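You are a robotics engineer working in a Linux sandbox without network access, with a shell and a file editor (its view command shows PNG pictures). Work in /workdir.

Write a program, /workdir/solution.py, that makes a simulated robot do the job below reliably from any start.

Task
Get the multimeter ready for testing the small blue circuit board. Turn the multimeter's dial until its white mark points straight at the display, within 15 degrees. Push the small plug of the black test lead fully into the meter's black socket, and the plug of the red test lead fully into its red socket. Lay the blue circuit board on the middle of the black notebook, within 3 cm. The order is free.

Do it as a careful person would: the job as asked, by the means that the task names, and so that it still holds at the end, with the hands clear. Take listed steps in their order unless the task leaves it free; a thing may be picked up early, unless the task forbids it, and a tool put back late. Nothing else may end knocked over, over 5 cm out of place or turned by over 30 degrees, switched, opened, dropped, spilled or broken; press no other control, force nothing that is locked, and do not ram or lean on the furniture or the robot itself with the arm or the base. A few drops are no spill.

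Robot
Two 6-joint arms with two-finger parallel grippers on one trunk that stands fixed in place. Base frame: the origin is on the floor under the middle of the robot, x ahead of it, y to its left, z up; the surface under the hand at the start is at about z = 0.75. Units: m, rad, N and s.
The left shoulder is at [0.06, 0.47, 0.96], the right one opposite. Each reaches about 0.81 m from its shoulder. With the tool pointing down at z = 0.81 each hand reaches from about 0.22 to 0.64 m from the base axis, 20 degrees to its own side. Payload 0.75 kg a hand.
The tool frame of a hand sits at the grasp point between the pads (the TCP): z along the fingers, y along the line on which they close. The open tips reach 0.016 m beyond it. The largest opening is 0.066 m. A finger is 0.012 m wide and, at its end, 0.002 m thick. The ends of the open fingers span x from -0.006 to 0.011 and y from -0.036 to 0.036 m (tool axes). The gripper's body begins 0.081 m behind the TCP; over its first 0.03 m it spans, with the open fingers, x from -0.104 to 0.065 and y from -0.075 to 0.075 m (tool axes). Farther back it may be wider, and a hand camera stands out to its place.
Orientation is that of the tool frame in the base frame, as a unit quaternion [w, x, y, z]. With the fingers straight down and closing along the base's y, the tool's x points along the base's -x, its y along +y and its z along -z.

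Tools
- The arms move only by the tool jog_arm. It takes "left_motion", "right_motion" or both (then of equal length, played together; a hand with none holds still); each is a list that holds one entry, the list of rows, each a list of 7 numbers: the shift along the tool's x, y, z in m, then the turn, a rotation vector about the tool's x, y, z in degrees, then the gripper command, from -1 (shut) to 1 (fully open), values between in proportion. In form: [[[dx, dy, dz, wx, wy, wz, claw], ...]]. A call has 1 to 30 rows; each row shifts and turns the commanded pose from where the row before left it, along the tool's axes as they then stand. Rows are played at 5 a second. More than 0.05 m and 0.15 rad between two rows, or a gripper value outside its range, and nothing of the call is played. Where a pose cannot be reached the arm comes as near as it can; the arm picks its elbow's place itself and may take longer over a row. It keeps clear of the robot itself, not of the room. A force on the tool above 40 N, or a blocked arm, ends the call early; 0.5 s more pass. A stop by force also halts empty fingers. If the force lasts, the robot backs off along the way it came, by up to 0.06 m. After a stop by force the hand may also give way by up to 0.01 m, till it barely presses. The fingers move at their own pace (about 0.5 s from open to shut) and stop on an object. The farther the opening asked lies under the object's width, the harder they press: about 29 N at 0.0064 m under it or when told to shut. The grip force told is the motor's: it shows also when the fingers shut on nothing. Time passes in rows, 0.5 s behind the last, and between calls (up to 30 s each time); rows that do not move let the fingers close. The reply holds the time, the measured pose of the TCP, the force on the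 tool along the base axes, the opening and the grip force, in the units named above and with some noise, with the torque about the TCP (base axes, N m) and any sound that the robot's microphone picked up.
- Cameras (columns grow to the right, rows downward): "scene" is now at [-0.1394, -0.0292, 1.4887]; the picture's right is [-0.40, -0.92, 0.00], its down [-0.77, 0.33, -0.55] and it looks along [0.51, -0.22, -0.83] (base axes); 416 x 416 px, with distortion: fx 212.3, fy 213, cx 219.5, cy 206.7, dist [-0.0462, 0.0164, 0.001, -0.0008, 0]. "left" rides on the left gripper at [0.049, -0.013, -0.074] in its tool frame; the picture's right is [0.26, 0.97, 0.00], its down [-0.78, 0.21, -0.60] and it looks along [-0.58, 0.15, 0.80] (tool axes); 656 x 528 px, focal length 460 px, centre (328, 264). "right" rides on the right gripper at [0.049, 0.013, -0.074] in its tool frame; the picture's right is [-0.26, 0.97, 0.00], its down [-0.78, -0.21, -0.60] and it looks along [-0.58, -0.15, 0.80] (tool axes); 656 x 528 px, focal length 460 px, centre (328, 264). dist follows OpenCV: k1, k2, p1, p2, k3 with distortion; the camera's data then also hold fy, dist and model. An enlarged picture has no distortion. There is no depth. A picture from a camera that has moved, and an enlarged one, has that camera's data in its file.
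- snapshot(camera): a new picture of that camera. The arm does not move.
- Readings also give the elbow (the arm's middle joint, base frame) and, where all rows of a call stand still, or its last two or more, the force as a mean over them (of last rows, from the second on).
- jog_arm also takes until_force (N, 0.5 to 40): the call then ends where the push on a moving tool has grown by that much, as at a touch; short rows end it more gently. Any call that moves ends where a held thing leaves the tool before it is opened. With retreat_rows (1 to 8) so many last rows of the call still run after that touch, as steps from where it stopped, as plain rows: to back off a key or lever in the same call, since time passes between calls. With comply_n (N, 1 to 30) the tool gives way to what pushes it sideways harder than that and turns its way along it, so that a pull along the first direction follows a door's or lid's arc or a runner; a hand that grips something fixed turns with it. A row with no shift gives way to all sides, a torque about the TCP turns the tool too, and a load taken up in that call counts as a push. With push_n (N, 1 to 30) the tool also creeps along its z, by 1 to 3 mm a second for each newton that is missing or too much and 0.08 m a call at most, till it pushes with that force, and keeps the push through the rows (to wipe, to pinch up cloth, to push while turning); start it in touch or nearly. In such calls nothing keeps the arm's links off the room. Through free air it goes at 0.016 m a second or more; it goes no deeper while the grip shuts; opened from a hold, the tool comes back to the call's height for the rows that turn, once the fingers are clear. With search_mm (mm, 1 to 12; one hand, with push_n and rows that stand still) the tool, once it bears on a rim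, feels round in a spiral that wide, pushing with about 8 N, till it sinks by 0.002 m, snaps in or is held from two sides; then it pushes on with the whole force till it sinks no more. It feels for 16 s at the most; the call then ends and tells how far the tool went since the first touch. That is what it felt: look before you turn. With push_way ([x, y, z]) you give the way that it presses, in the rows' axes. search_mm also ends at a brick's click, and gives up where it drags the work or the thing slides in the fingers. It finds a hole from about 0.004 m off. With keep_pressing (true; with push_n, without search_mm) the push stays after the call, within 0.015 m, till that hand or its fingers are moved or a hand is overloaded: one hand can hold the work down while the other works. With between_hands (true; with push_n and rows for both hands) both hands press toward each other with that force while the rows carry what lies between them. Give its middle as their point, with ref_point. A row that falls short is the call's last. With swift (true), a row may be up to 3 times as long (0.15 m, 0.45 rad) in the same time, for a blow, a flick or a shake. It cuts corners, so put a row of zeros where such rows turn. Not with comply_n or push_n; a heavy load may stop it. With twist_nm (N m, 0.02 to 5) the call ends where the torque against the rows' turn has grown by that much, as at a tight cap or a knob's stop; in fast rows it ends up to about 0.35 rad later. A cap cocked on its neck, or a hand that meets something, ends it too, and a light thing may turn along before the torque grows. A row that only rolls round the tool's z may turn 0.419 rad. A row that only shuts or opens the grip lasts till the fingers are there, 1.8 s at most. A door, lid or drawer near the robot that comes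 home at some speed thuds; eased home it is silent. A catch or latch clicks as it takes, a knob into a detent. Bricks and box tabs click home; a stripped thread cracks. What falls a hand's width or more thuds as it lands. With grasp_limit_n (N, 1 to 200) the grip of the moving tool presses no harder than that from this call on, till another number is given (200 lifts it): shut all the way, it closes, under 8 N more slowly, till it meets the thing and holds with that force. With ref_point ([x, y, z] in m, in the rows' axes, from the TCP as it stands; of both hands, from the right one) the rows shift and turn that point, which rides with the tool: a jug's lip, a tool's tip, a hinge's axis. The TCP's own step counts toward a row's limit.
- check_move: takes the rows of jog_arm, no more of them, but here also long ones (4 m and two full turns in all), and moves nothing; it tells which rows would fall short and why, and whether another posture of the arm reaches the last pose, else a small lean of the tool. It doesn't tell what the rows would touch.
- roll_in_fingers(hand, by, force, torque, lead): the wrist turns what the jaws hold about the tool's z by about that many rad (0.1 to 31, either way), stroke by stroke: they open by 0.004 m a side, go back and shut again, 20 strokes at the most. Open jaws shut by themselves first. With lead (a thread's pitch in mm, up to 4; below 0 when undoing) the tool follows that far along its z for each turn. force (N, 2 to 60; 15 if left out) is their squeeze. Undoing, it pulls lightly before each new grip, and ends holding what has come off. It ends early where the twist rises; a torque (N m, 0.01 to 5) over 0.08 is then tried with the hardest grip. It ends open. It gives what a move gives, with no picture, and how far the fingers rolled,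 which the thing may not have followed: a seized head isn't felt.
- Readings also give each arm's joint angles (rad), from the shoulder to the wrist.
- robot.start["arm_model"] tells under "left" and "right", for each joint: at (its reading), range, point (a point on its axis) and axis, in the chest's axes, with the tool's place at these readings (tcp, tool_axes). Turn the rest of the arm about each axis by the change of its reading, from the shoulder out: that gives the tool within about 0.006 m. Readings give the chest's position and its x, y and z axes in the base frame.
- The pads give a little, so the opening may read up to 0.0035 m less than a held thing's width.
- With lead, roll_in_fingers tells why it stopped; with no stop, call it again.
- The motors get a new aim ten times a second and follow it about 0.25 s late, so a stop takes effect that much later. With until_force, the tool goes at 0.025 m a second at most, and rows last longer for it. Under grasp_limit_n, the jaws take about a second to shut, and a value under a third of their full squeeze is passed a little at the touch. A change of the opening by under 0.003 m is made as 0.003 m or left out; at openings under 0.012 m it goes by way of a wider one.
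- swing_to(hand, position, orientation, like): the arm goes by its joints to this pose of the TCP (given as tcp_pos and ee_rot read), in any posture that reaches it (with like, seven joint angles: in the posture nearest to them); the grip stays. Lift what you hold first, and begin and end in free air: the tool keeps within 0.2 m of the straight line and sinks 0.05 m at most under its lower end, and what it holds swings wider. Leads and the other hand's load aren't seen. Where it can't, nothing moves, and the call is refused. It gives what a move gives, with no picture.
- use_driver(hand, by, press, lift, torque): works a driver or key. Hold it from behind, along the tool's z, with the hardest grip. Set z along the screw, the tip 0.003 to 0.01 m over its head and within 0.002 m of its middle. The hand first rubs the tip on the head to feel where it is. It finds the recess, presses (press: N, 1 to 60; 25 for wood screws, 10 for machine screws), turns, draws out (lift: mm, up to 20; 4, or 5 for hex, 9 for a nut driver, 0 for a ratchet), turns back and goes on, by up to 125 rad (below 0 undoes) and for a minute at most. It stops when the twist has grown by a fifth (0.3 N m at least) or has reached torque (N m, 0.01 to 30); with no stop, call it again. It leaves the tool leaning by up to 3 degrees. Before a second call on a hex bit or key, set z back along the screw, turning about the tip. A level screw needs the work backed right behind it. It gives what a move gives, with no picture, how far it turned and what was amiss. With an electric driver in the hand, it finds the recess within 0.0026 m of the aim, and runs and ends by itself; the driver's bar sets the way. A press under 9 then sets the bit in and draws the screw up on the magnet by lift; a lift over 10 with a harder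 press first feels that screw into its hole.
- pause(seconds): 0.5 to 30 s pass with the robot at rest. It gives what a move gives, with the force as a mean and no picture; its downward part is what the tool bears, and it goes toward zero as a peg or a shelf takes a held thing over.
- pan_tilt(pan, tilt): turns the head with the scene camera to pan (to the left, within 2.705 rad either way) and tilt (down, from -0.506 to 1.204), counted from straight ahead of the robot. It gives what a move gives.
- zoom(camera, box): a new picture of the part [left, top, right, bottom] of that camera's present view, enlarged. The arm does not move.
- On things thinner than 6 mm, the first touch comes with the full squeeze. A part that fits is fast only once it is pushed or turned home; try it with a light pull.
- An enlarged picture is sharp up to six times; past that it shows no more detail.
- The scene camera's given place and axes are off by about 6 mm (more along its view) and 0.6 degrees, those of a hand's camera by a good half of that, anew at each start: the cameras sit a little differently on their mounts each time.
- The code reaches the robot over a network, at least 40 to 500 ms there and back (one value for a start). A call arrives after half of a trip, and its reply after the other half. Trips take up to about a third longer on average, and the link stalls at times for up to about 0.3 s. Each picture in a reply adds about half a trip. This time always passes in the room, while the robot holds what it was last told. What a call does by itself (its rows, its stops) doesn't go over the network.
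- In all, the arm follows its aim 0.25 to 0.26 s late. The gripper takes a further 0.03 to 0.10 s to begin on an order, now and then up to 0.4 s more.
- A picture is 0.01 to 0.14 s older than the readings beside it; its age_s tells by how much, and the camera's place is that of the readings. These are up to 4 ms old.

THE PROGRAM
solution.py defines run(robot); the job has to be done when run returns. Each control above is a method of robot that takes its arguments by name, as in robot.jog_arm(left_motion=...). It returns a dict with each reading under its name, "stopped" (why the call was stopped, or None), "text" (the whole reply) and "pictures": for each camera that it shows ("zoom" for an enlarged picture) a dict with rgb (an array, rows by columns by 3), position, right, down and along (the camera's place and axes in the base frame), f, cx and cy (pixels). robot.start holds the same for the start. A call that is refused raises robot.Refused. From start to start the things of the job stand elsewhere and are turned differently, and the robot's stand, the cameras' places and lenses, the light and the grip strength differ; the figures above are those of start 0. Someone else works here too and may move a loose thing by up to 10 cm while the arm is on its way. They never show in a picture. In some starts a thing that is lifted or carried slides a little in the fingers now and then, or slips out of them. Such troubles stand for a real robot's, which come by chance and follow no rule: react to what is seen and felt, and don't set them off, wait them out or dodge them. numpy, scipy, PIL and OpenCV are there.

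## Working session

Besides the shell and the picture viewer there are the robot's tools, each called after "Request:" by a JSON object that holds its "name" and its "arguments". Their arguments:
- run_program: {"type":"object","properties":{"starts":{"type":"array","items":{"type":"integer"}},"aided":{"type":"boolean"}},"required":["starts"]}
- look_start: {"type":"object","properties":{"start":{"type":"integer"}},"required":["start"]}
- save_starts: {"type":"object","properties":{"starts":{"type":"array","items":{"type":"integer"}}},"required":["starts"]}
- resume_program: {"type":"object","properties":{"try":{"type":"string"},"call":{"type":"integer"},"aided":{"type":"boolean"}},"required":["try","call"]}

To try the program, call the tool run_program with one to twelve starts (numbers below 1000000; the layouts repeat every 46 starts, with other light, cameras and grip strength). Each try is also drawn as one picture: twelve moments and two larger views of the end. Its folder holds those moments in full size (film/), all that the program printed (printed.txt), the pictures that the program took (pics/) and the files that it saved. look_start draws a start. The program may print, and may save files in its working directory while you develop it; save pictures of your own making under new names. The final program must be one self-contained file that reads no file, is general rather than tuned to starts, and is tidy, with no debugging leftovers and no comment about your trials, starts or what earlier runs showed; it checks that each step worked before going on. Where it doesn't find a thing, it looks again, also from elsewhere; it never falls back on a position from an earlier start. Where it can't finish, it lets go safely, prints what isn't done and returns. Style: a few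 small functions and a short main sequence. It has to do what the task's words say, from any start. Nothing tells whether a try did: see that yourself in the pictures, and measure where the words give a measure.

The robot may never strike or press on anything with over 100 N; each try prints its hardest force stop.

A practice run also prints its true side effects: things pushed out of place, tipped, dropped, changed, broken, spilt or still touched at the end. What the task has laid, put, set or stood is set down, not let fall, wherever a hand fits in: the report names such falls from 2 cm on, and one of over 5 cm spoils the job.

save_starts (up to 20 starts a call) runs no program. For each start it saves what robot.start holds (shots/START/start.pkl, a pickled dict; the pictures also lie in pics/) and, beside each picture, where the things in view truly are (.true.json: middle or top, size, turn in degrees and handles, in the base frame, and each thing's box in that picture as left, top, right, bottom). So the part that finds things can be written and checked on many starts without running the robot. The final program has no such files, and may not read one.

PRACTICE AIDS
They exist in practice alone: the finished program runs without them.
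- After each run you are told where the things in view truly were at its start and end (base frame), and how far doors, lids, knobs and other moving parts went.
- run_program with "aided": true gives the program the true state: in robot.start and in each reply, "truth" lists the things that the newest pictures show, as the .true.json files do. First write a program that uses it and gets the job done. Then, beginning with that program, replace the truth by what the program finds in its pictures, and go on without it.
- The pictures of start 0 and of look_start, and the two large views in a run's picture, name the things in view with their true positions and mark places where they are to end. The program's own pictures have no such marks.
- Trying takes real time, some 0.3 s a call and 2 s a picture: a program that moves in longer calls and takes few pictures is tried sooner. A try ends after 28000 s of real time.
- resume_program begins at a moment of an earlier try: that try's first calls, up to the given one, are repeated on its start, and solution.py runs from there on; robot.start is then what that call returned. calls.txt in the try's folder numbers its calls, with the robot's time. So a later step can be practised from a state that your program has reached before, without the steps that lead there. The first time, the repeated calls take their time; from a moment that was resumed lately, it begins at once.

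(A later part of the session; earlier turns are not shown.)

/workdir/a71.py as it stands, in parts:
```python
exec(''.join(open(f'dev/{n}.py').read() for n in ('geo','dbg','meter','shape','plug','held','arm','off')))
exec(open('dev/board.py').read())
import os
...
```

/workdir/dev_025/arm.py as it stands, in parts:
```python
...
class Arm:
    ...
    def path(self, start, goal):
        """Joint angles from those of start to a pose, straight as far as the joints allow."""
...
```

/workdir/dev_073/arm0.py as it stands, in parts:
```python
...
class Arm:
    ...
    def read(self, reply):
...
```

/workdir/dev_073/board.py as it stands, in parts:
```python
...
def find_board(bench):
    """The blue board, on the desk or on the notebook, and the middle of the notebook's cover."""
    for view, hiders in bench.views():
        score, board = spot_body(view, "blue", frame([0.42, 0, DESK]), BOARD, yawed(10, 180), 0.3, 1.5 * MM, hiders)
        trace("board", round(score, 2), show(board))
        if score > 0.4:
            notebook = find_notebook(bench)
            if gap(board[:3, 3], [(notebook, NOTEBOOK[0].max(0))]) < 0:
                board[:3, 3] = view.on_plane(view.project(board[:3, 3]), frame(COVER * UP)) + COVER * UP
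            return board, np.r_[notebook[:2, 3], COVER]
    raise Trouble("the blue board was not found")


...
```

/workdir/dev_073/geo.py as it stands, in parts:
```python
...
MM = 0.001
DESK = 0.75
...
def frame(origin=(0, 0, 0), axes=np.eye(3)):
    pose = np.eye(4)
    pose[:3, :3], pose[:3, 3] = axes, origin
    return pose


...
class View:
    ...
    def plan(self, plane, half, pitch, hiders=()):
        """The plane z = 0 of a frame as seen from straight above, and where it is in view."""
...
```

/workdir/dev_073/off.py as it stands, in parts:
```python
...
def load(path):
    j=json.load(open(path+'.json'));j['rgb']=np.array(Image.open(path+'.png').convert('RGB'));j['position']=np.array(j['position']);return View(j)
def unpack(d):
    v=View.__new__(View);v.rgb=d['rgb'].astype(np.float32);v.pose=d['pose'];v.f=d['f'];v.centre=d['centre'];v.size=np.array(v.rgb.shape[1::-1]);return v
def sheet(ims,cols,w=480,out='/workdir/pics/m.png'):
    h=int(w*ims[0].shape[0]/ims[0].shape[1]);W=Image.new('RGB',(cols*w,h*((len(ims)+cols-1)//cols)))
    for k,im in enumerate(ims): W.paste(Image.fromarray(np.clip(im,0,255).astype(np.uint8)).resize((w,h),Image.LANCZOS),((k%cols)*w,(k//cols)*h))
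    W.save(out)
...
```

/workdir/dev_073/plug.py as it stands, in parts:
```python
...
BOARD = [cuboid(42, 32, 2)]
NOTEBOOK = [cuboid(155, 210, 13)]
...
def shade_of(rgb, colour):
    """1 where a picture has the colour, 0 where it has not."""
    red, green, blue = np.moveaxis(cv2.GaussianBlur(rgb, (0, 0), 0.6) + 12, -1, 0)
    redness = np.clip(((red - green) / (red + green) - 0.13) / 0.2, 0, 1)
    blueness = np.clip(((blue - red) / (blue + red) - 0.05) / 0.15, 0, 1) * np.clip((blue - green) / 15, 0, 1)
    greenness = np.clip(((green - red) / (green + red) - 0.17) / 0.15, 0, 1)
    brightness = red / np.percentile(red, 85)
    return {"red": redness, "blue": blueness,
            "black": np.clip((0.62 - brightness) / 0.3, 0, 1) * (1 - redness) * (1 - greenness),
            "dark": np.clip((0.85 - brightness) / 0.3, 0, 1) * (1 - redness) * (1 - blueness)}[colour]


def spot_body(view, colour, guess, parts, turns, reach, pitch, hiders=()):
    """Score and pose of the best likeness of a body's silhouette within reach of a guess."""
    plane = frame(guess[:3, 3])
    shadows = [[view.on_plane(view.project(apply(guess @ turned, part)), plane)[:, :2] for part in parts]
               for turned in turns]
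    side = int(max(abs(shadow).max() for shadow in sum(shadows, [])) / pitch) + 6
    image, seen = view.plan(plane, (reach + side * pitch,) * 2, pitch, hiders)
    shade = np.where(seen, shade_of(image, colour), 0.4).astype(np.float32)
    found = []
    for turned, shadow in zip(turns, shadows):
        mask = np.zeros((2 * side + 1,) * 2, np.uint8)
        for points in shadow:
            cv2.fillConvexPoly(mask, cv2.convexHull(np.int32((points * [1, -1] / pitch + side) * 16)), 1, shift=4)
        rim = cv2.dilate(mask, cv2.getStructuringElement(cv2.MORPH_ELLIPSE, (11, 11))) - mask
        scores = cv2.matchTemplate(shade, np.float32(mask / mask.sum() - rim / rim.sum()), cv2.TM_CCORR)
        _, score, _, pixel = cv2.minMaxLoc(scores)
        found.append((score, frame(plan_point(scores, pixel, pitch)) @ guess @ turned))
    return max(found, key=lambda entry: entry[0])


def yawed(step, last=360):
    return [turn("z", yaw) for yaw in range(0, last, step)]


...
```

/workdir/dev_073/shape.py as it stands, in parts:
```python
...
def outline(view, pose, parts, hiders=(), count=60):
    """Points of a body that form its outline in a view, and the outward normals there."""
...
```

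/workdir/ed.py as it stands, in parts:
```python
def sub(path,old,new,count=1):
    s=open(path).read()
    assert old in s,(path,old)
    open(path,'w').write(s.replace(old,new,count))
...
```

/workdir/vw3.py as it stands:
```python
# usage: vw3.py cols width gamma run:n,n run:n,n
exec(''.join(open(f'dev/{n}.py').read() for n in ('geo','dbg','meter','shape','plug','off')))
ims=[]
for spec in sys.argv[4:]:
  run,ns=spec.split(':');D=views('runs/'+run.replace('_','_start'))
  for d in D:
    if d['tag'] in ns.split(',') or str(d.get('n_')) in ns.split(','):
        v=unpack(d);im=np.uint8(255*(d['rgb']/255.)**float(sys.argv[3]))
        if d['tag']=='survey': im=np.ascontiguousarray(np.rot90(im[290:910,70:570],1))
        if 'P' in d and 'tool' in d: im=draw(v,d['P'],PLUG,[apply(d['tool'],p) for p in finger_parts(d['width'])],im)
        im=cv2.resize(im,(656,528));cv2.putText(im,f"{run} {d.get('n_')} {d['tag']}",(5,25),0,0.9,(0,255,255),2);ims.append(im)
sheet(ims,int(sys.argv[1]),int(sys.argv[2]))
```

View /workdir/pics/m.png

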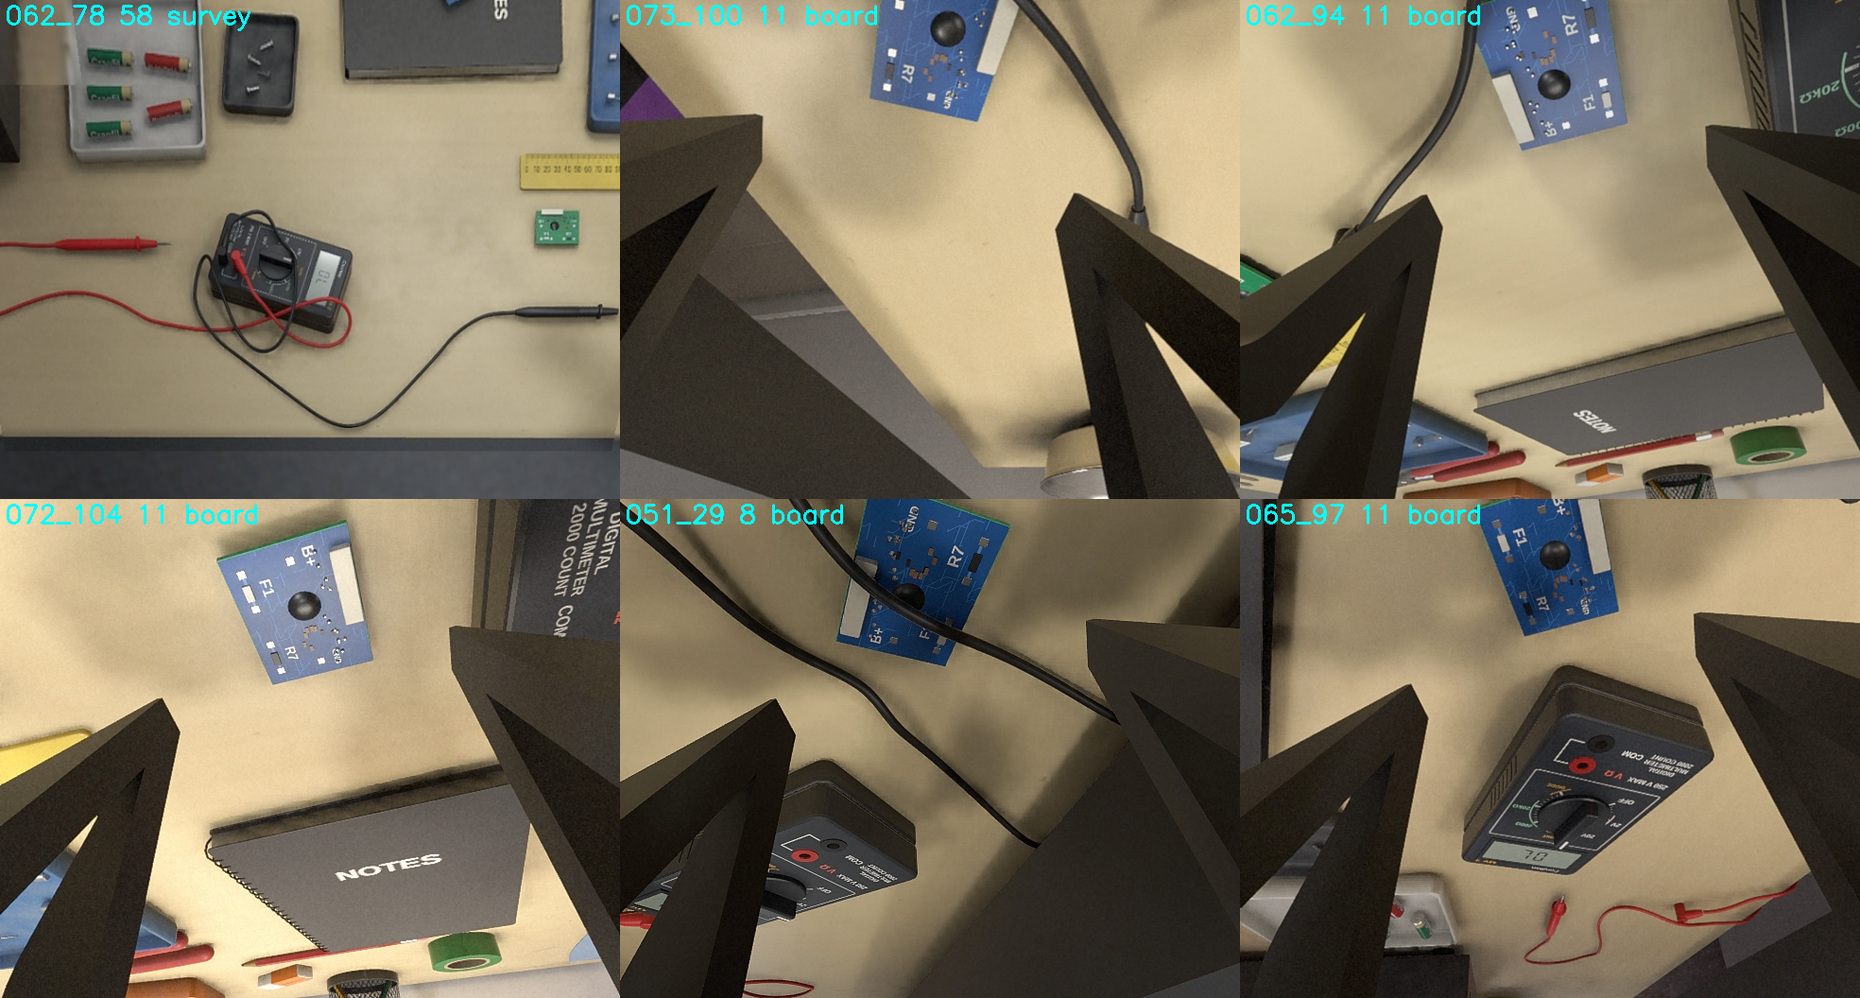

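```bash
cd /workdir; cat > /tmp/ev3.py <<'E'
import os,sys;os.chdir('/workdir')
exec(''.join(open(f'dev/{n}.py').read() for n in ('geo','dbg','meter','shape','plug','off')))
rows=[]
for r,d in pickle.load(open('/tmp/surveys.pkl','rb')):
    if d['n_']==1: continue
    d['rgb']=cv2.imdecode(d['jpg'],1);v=unpack(d);c=np.array(d['board']['centre'])
    s,b=spot_body(v,"blue",frame([c[0],c[1],DESK]),BOARD,yawed(10,180),0.04,1.5*MM)
    im,_=v.plan(b,(0.05,0.05),MM);col=np.median(im.reshape(-1,3),0)
    sn,nb=spot_body(v, "dark", frame([0.55, 0, DESK]), NOTEBOOK, yawed(12, 180), 0.28, 3 * MM)
    rows.append((round((col[2]-col[0])/(col[2]+col[0]+24),3),col.round(),r[5:],round(s,2),round(sn,2),np.round(b[:2,3],2)))
for r in sorted(rows,key=lambda r:-r[0])[:8]+sorted(rows,key=lambda r:r[3])[:5]: print(*r)
E
python3 /tmp/ev3.py; python3 - <<'E'
import os;os.chdir('/workdir')
exec(''.join(open(f'dev/{n}.py').read() for n in ('geo','dbg','meter','shape','plug','off')))
ims=[]
for r,d in pickle.load(open('/tmp/surveys.pkl','rb')):
    if d['n_']>1 and r[5:] in('062_start78','073_start102','073_start111','073_start108'):
        im=cv2.imdecode(d['jpg'],1);ims.append(np.rot90(im[450:900,380:800]))
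sheet(ims,4,450)
E
```

```text
0.031 [64. 69. 68.] 073_start102 0.77 0.65 [ 0.68 -0.09]
0.03 [67. 72. 72.] 062_start56 0.8 0.64 [ 0.67 -0.09]
0.029 [59. 63. 63.] 073_start111 0.74 0.73 [ 0.63 -0.14]
0.022 [65. 68. 69.] 072_start98 0.8 0.82 [0.52 0.  ]
0.017 [61. 65. 64.] 065_start93 0.83 0.75 [ 0.6  -0.05]
0.006 [56. 58. 57.] 051_start0 0.79 0.7 [ 0.63 -0.15]
0.006 [70. 72. 71.] 042_start24 0.81 0.84 [ 0.65 -0.13]
0.006 [65. 66. 66.] 065_start119 0.82 0.75 [ 0.64 -0.12]
-0.003 [58. 58. 57.] 062_start78 0.61 0.84 [ 0.69 -0.14]
-0.026 [78. 77. 73.] 073_start108 0.72 0.9 [ 0.65 -0.07]
0.029 [59. 63. 63.] 073_start111 0.74 0.73 [ 0.63 -0.14]
-0.041 [80. 77. 73.] 051_start22 0.76 0.76 [ 0.65 -0.05]
-0.031 [72. 69. 67.] 065_start107 0.76 0.89 [ 0.64 -0.06]
```

View /workdir/pics/m.png

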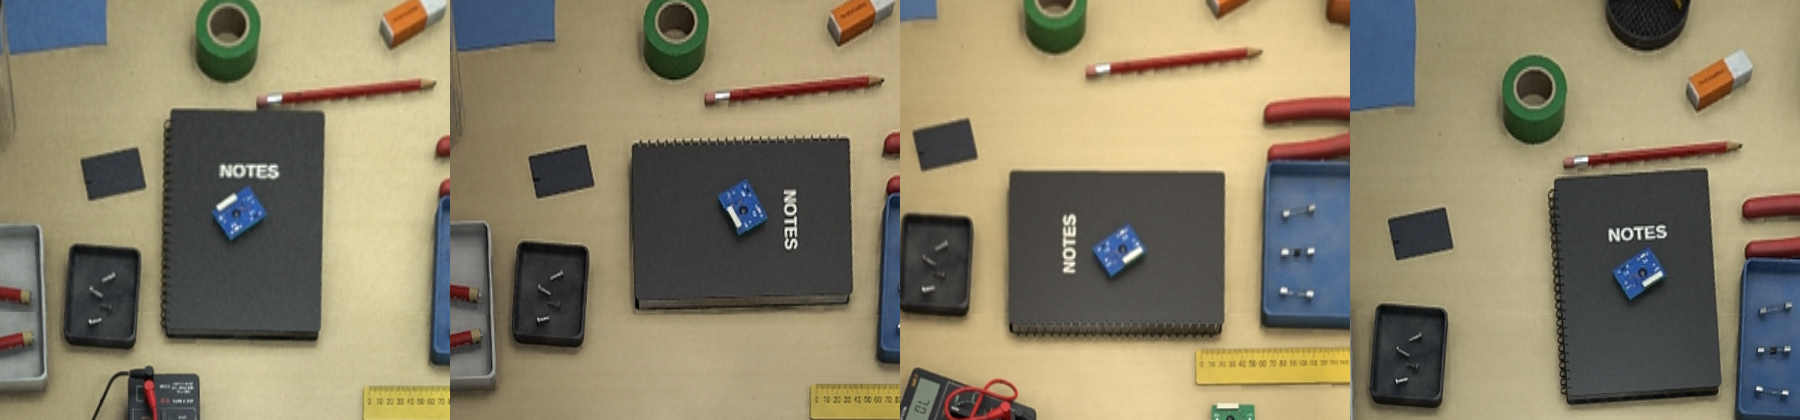

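```bash
cd /workdir; grep -h "^notebook" runs/0[5-7]*/log.txt | awk '{print $2}' | sort -n | uniq -c | head -12; grep "^notebook 0.[0-6]" runs/0[5-7]*/log.txt | head; grep -h "^meter" runs/0[5-7]*/log.txt | awk '{print $2}' | sort -n | uniq -c | head -8; for f in runs/0[5-7]*/log.txt; do grep -m1 -H "^meter" $f; done | sort -k2 -n | head -5 | cut -c1-100; grep -h "^mark" runs/0[5-7]*/log.txt | awk '{print $3}' | sort -n | uniq -c | head -8; cat dev/dial.py; grep -h "^SEATED" runs/0[6-7]*/log.txt | awk '{print $3}' | sort -n | uniq -c | head -22 | tr '\n' ';'
```

```text
      6 0.73
      3 0.74
      2 0.76
      3 0.77
      1 0.78
      5 0.79
      7 0.8
      6 0.81
      7 0.82
      2 0.83
     17 0.84
     32 0.85
      1 0.4
      3 0.41
      3 0.42
      1 0.43
      3 0.44
      5 0.45
      2 0.46
      9 0.47
runs/071_start54/log.txt:meter 0.41 [361.5  69.7 776. ] yaw 80.0 z [0. 0. 1.] [(array([0.46, 0.38]),
runs/052_start78/log.txt:meter 0.44 [388.6  36.1 776. ] yaw 160.0 z [0. 0. 1.] [(array([0.43, 0.28])
runs/062_start78/log.txt:meter 0.44 [388.6  36.1 776. ] yaw 160.0 z [0. 0. 1.] [(array([0.43, 0.28])
runs/073_start105/log.txt:meter 0.45 [425.7  -7.7 776. ] yaw 10.0 z [0. 0. 1.] [(array([0.45, 0.34])
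runs/065_start119/log.txt:meter 0.46 [422.1 -27.6 776. ] yaw -80.0 z [0. 0. 1.] [(array([0.42, 0.29]
      2 0.01
      1 0.02
      1 0.03
      1 0.38
      1 0.4
      1 0.44
      1 0.46
      2 0.48


def dial_grips(bench, arm, mark):
    """Costs and poses that hold the dial's bar and can roll it to the display."""
    roll = np.radians(wrap(mark - 90)) * arm.sense
    bar = bench.meter @ level([0, 0, 5 * MM], mark)
    for lean, flip in product(range(0, 30, 4), (0, 180)):
        outward = arm.bearing(bar[:3, 3])
        pose = frame(bar[:3, 3]) @ downward(outward, lean) @ turn("z", outward - heading(bar) + flip)
        pose = pose @ frame([0, 0, -TIP[2]])
        turned = pose @ turn("z", mark - 90)
        if all(arm.reaches(each, bench.blocks) for each in (raised(pose, 0.025), pose, turned)):
            first, last = arm.joints_for(pose)[5], arm.joints_for(turned)[5]
            if abs(last - first - roll) < 0.1:
                yield lean / 10 + 3 * arm.strain(pose) + abs(first + last) / 20, pose


def turn_dial(bench):
    """True where the dial's mark is seen to point at the display; else turns it there."""
    arm = bench.face(bench.meter[:3, 3], 0.16)
    mark = mark_direction(bench.see_meter(arm), bench.meter)
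    if mark is not None:
        bench.dial_set = abs(mark - 90) < 8
    if bench.dial_set:
        return True
    if mark is None:
        raise Trouble("the dial's mark does not show")
    pose, = cheapest(dial_grips(bench, arm, mark), "the dial is out of reach")
    on_meter = inverse(bench.meter) @ pose
    arm.travel(raised(pose, 0.025), bench.blocks)
    bench.see_meter(arm)
    arm.grip(0.022)
    arm.settle(raised(bench.meter @ on_meter, 4 * MM))
    arm.nudge(TIP, apply(bench.meter @ on_meter, TIP))
    arm.grip(0)
    tell(arm, "dial shut")
    if arm.width > 3 * MM:
        roll = np.eye(6)[5] * np.radians(wrap(mark - 90)) * arm.sense
        aims = arm.aim + np.outer(np.linspace(-0.15, 1.1, 26).clip(0, 1), roll)
        arm.press(TIP, -15 * UP, aims)
        tell(arm, "dial turned")
        arm.play(aims[-2:])
    arm.release(0.022)
    return False
      1 0.04;      1 0.07;      1 0.13;      1 0.17;      1 0.21;      1 0.22;      1 0.26;      2 0.29;      1 0.94;      1 1.01;      1 1.05;      1 1.08;      1 1.09;      1 1.1;      1 1.11;      1 1.12;      1 1.13;      1 1.15;      1 1.24;      3 1.25;      1 1.28;      1 1.3;
```

```bash
cd /workdir; cat > /tmp/ed2.py <<'E'
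import sys; sys.path.insert(0,'/workdir')
from ed import *
sub('dev/plug.py','- 0.05) / 0.15, 0, 1) * np.clip((blue - green)','- 0.02) / 0.12, 0, 1) * np.clip((blue - green)')
sub('dev/plug.py','''def spot_body(view, colour, guess, parts, turns, reach, pitch, hiders=()):
    """Score and pose of the best likeness of a body's silhouette within reach of a guess."""''','''def spot_body(view, colour, guess, parts, turns, reach, pitch, hiders=(), apart=1):
    """Score and pose of the best likeness of a body's silhouette within reach of a guess. `apart` weighs
    against its colour going on beyond its outline."""''')
sub('dev/plug.py','mask / mask.sum() - rim / rim.sum()','mask / mask.sum() - apart * rim / rim.sum()')
sub('dev/board.py','''spot_body(view, "blue", frame([0.42, 0, DESK]), BOARD, yawed(10, 180), 0.3, 1.5 * MM, hiders)''','''spot_body(view, "blue", frame([0.42, 0, DESK]), BOARD, yawed(10, 180), 0.3, 1.5 * MM, hiders, 2)''')
sub('dev/board.py','''        if score > 0.4:
            notebook''','''        if score > 0.34 - 0.02 * bench.tries:
            notebook''')
E
python3 /tmp/ed2.py; python3 - <<'E'
import glob
n=0
for f in sorted(glob.glob('/workdir/runs/0[4-7]*/log.txt')):
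    L=open(f).read().split('\n');last=None
    for i,l in enumerate(L):
        if l.startswith('board shut'): n+=1
        if l.startswith(('board shut','plug shut','dial shut','lead shut')): last=l;li=i
        if 'TROUBLE' in l and ('left the tool' in l or 'not in the fingers' in l) and last and last.startswith('board'):
            print(f[14:26],i-li,l[8:75],'|',last[16:110]); print('     ',[x[:90] for x in L[li+1:i] if 'travel' in x or 'STOP' in x])
print(n)
E
```

```text
042_start0/l 3 the right arm was stopped: stopped in row 9 (right hand): the held  | [ 307.1 -173.8  767.9] yaw -109.6 z [ 0.089  0.243 -0.966] [-3.1 -3.8 11.8] [-0.19, 0.59, 0.1]
      ['STOP right [-0.4 -1.4 -0.3] 0.228 stopped in row 9 (right hand): the held thing left the t']
051_start0/l 2 the right arm was stopped: stopped in row 7 (right hand): the held  | [ 308.8 -174.6  766.1] yaw -143.0 z [ 0.206  0.155 -0.966] [-1.5 -1.   5.1] [0.17, -0.2, 0.06]
      ['STOP right [0.1 1.9 1.2] 0.254 stopped in row 7 (right hand): the held thing left the tool']
051_start27/ 3 the right arm was stopped: stopped in row 8 (right hand): the held  | [ 328.6 -134.3  765.5] yaw -160.1 z [ 0.244  0.089 -0.966] [-1.8 -4.7  6.5] [-0.09, 0.18, -0.0
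      ['  travel right 0.81 [ 615.5 -129.1  802.3] yaw -148.5 z [ 0.548  0.336 -0.766]', 'STOP right [ 1.   1.3 -0.2] 0.16 stopped in row 8 (right hand): the held thing left the to']
051_start48/ 2 the right arm was stopped: stopped in row 7 (right hand): the held  | [ 347.4 -121.9  765.9] yaw -100.1 z [ 0.044  0.256 -0.966] [-8.4 -8.   2.8] [0.23, -0.3, -0.17
      ['STOP right [3.3 2.2 0.2] 0.183 stopped in row 7 (right hand): the held thing left the tool']
052_start29/ 3 the right arm was stopped: stopped in row 5 (right hand): the held  | [248.8 -44.5 764.2] yaw -95.9 z [ 0.005  0.003 -1.   ] [3.1 5.4 9.4] [-0.45, 0.4, 0.04] 0.031 
      ['  travel right 0.81 [562.6 -23.7 802.3] yaw -138.4 z [ 0.481  0.427 -0.766]', 'STOP right [-1.1 -3.1 -0.9] 0.119 stopped in row 5 (right hand): the held thing left the t']
072_start96/ 4 the right arm was stopped: stopped in row 22 (right hand): the held | [ 280.1 -155.7  766.8] yaw -38.0 z [-0.204  0.16  -0.966] [-7.2 -7.   3.9] [0.06, 0.03, -0.06]
      ['  travel right 0.81 [ 600.  -119.8  802.5] yaw -147.0 z [ 0.493  0.32  -0.809]', 'STOP right [ 0.7  0.3 -0.5] 0.105 stopped in row 22 (right hand): the held thing left the ']
074_start121 4 the right arm was stopped: stopped in row 6 (right hand): the held  | [248.4 -47.6 765.5] yaw -5.6 z [-0.258  0.029 -0.966] [-3.7 -8.3  5.4] [0.38, -0.25, -0.08] 0.
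      ['  travel right 0.81 [566.  -21.2 802.3] yaw -138.4 z [ 0.481  0.427 -0.766]', 'STOP right [-3.9 -4.3  0. ] 0.042 stopped in row 6 (right hand): the held thing left the t']
113
```

```bash
cd /workdir; grep -n "PLAN\|keep.*\(board\|laid\|survey\)" runs/074_start121/log.txt | cut -c1-150;  python3 vw3.py 3 620 0.8 074_121:47,48,49,50,51 072_96:laid
```

```text
3:keep 1 survey
43:keep 9 survey
66:keep 14 board
67:PLAN leads 2 0.003 True -0.016
69:keep 15 survey
75:keep 17 survey
83:PLAN black 0.4 right flip 180 tilt 12 swing 15
136:PLAN red 0.2 left flip 180 tilt 12 swing 0
186:keep 43 survey
191:keep 44 board
192:PLAN leads 1 0.002 True -0.016
193:PLAN shift right [280.2 -75.  767.1] yaw -64.4 z [-0.075  0.157 -0.985] [290.  -20.  767.1] yaw -64.4 z [-0.075  0.157 -0.985]
198:keep 45 laid
202:keep 46 laid
205:keep 47 survey
210:keep 48 board
211:PLAN leads 1 0.022 False 0.018
212:PLAN board right 0.054 0.042 [247.4 -47.1 767.5] yaw -6.0 z [-0.257  0.027 -0.966] [566.  -21.2 780.3] yaw -138.4 z [ 0.481  0.427 -0.766]
215:keep 49 board
219:keep 50 laid
225:keep 51 survey
227:keep 52 survey
245:keep 58 survey
```

View /workdir/pics/m.png

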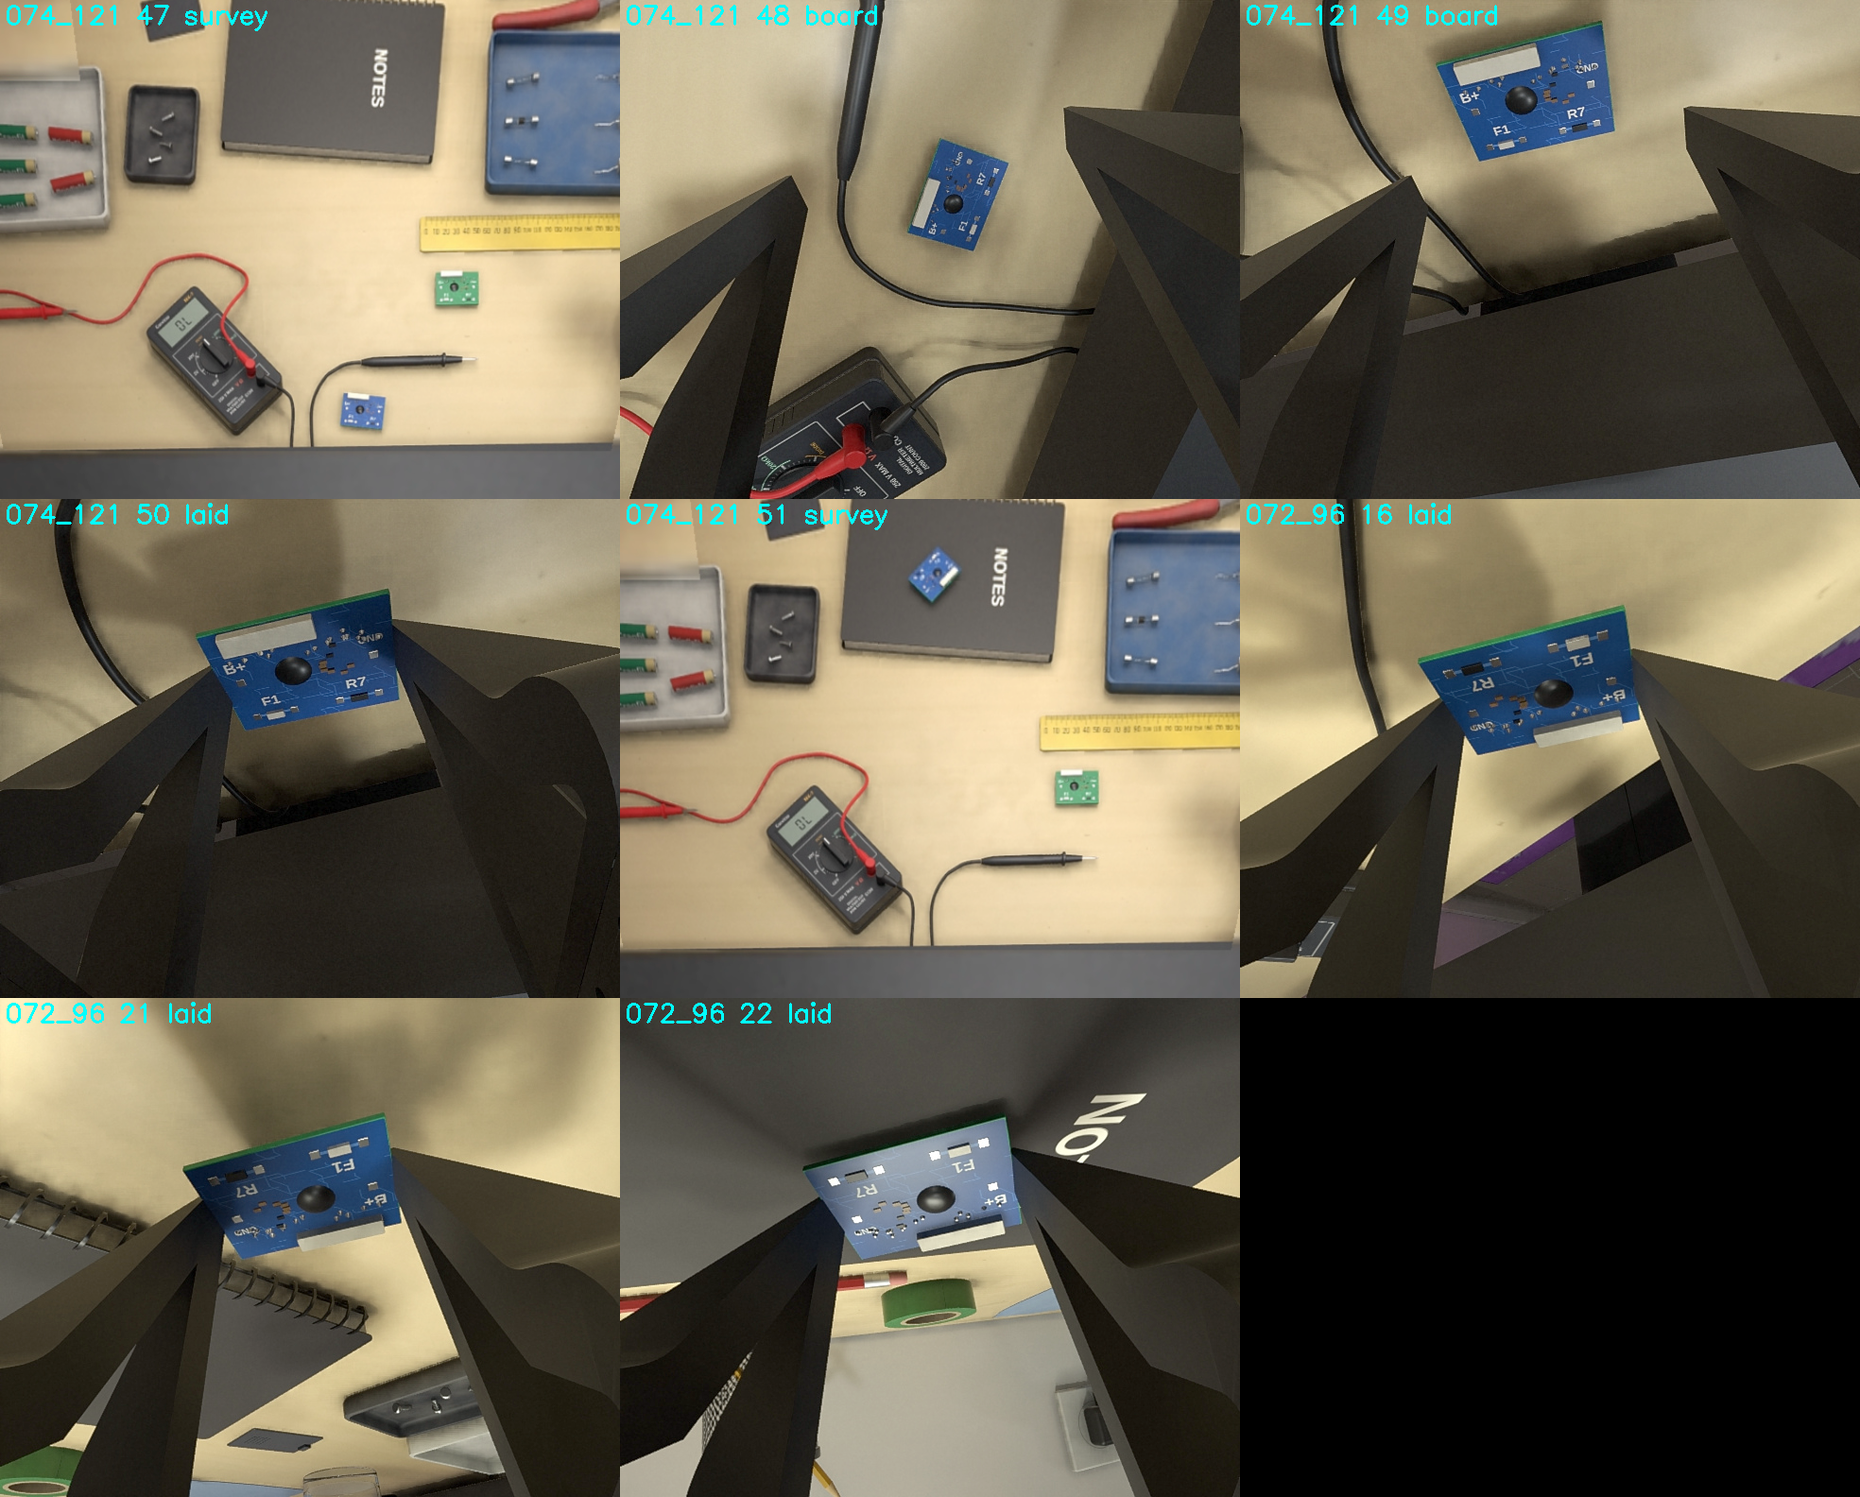

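```bash
cd /workdir; ./mk.sh xlib.py main.py && python3 -c "import ast;ast.parse(open('solution.py').read());print('ok')"
```

```text
ok
```

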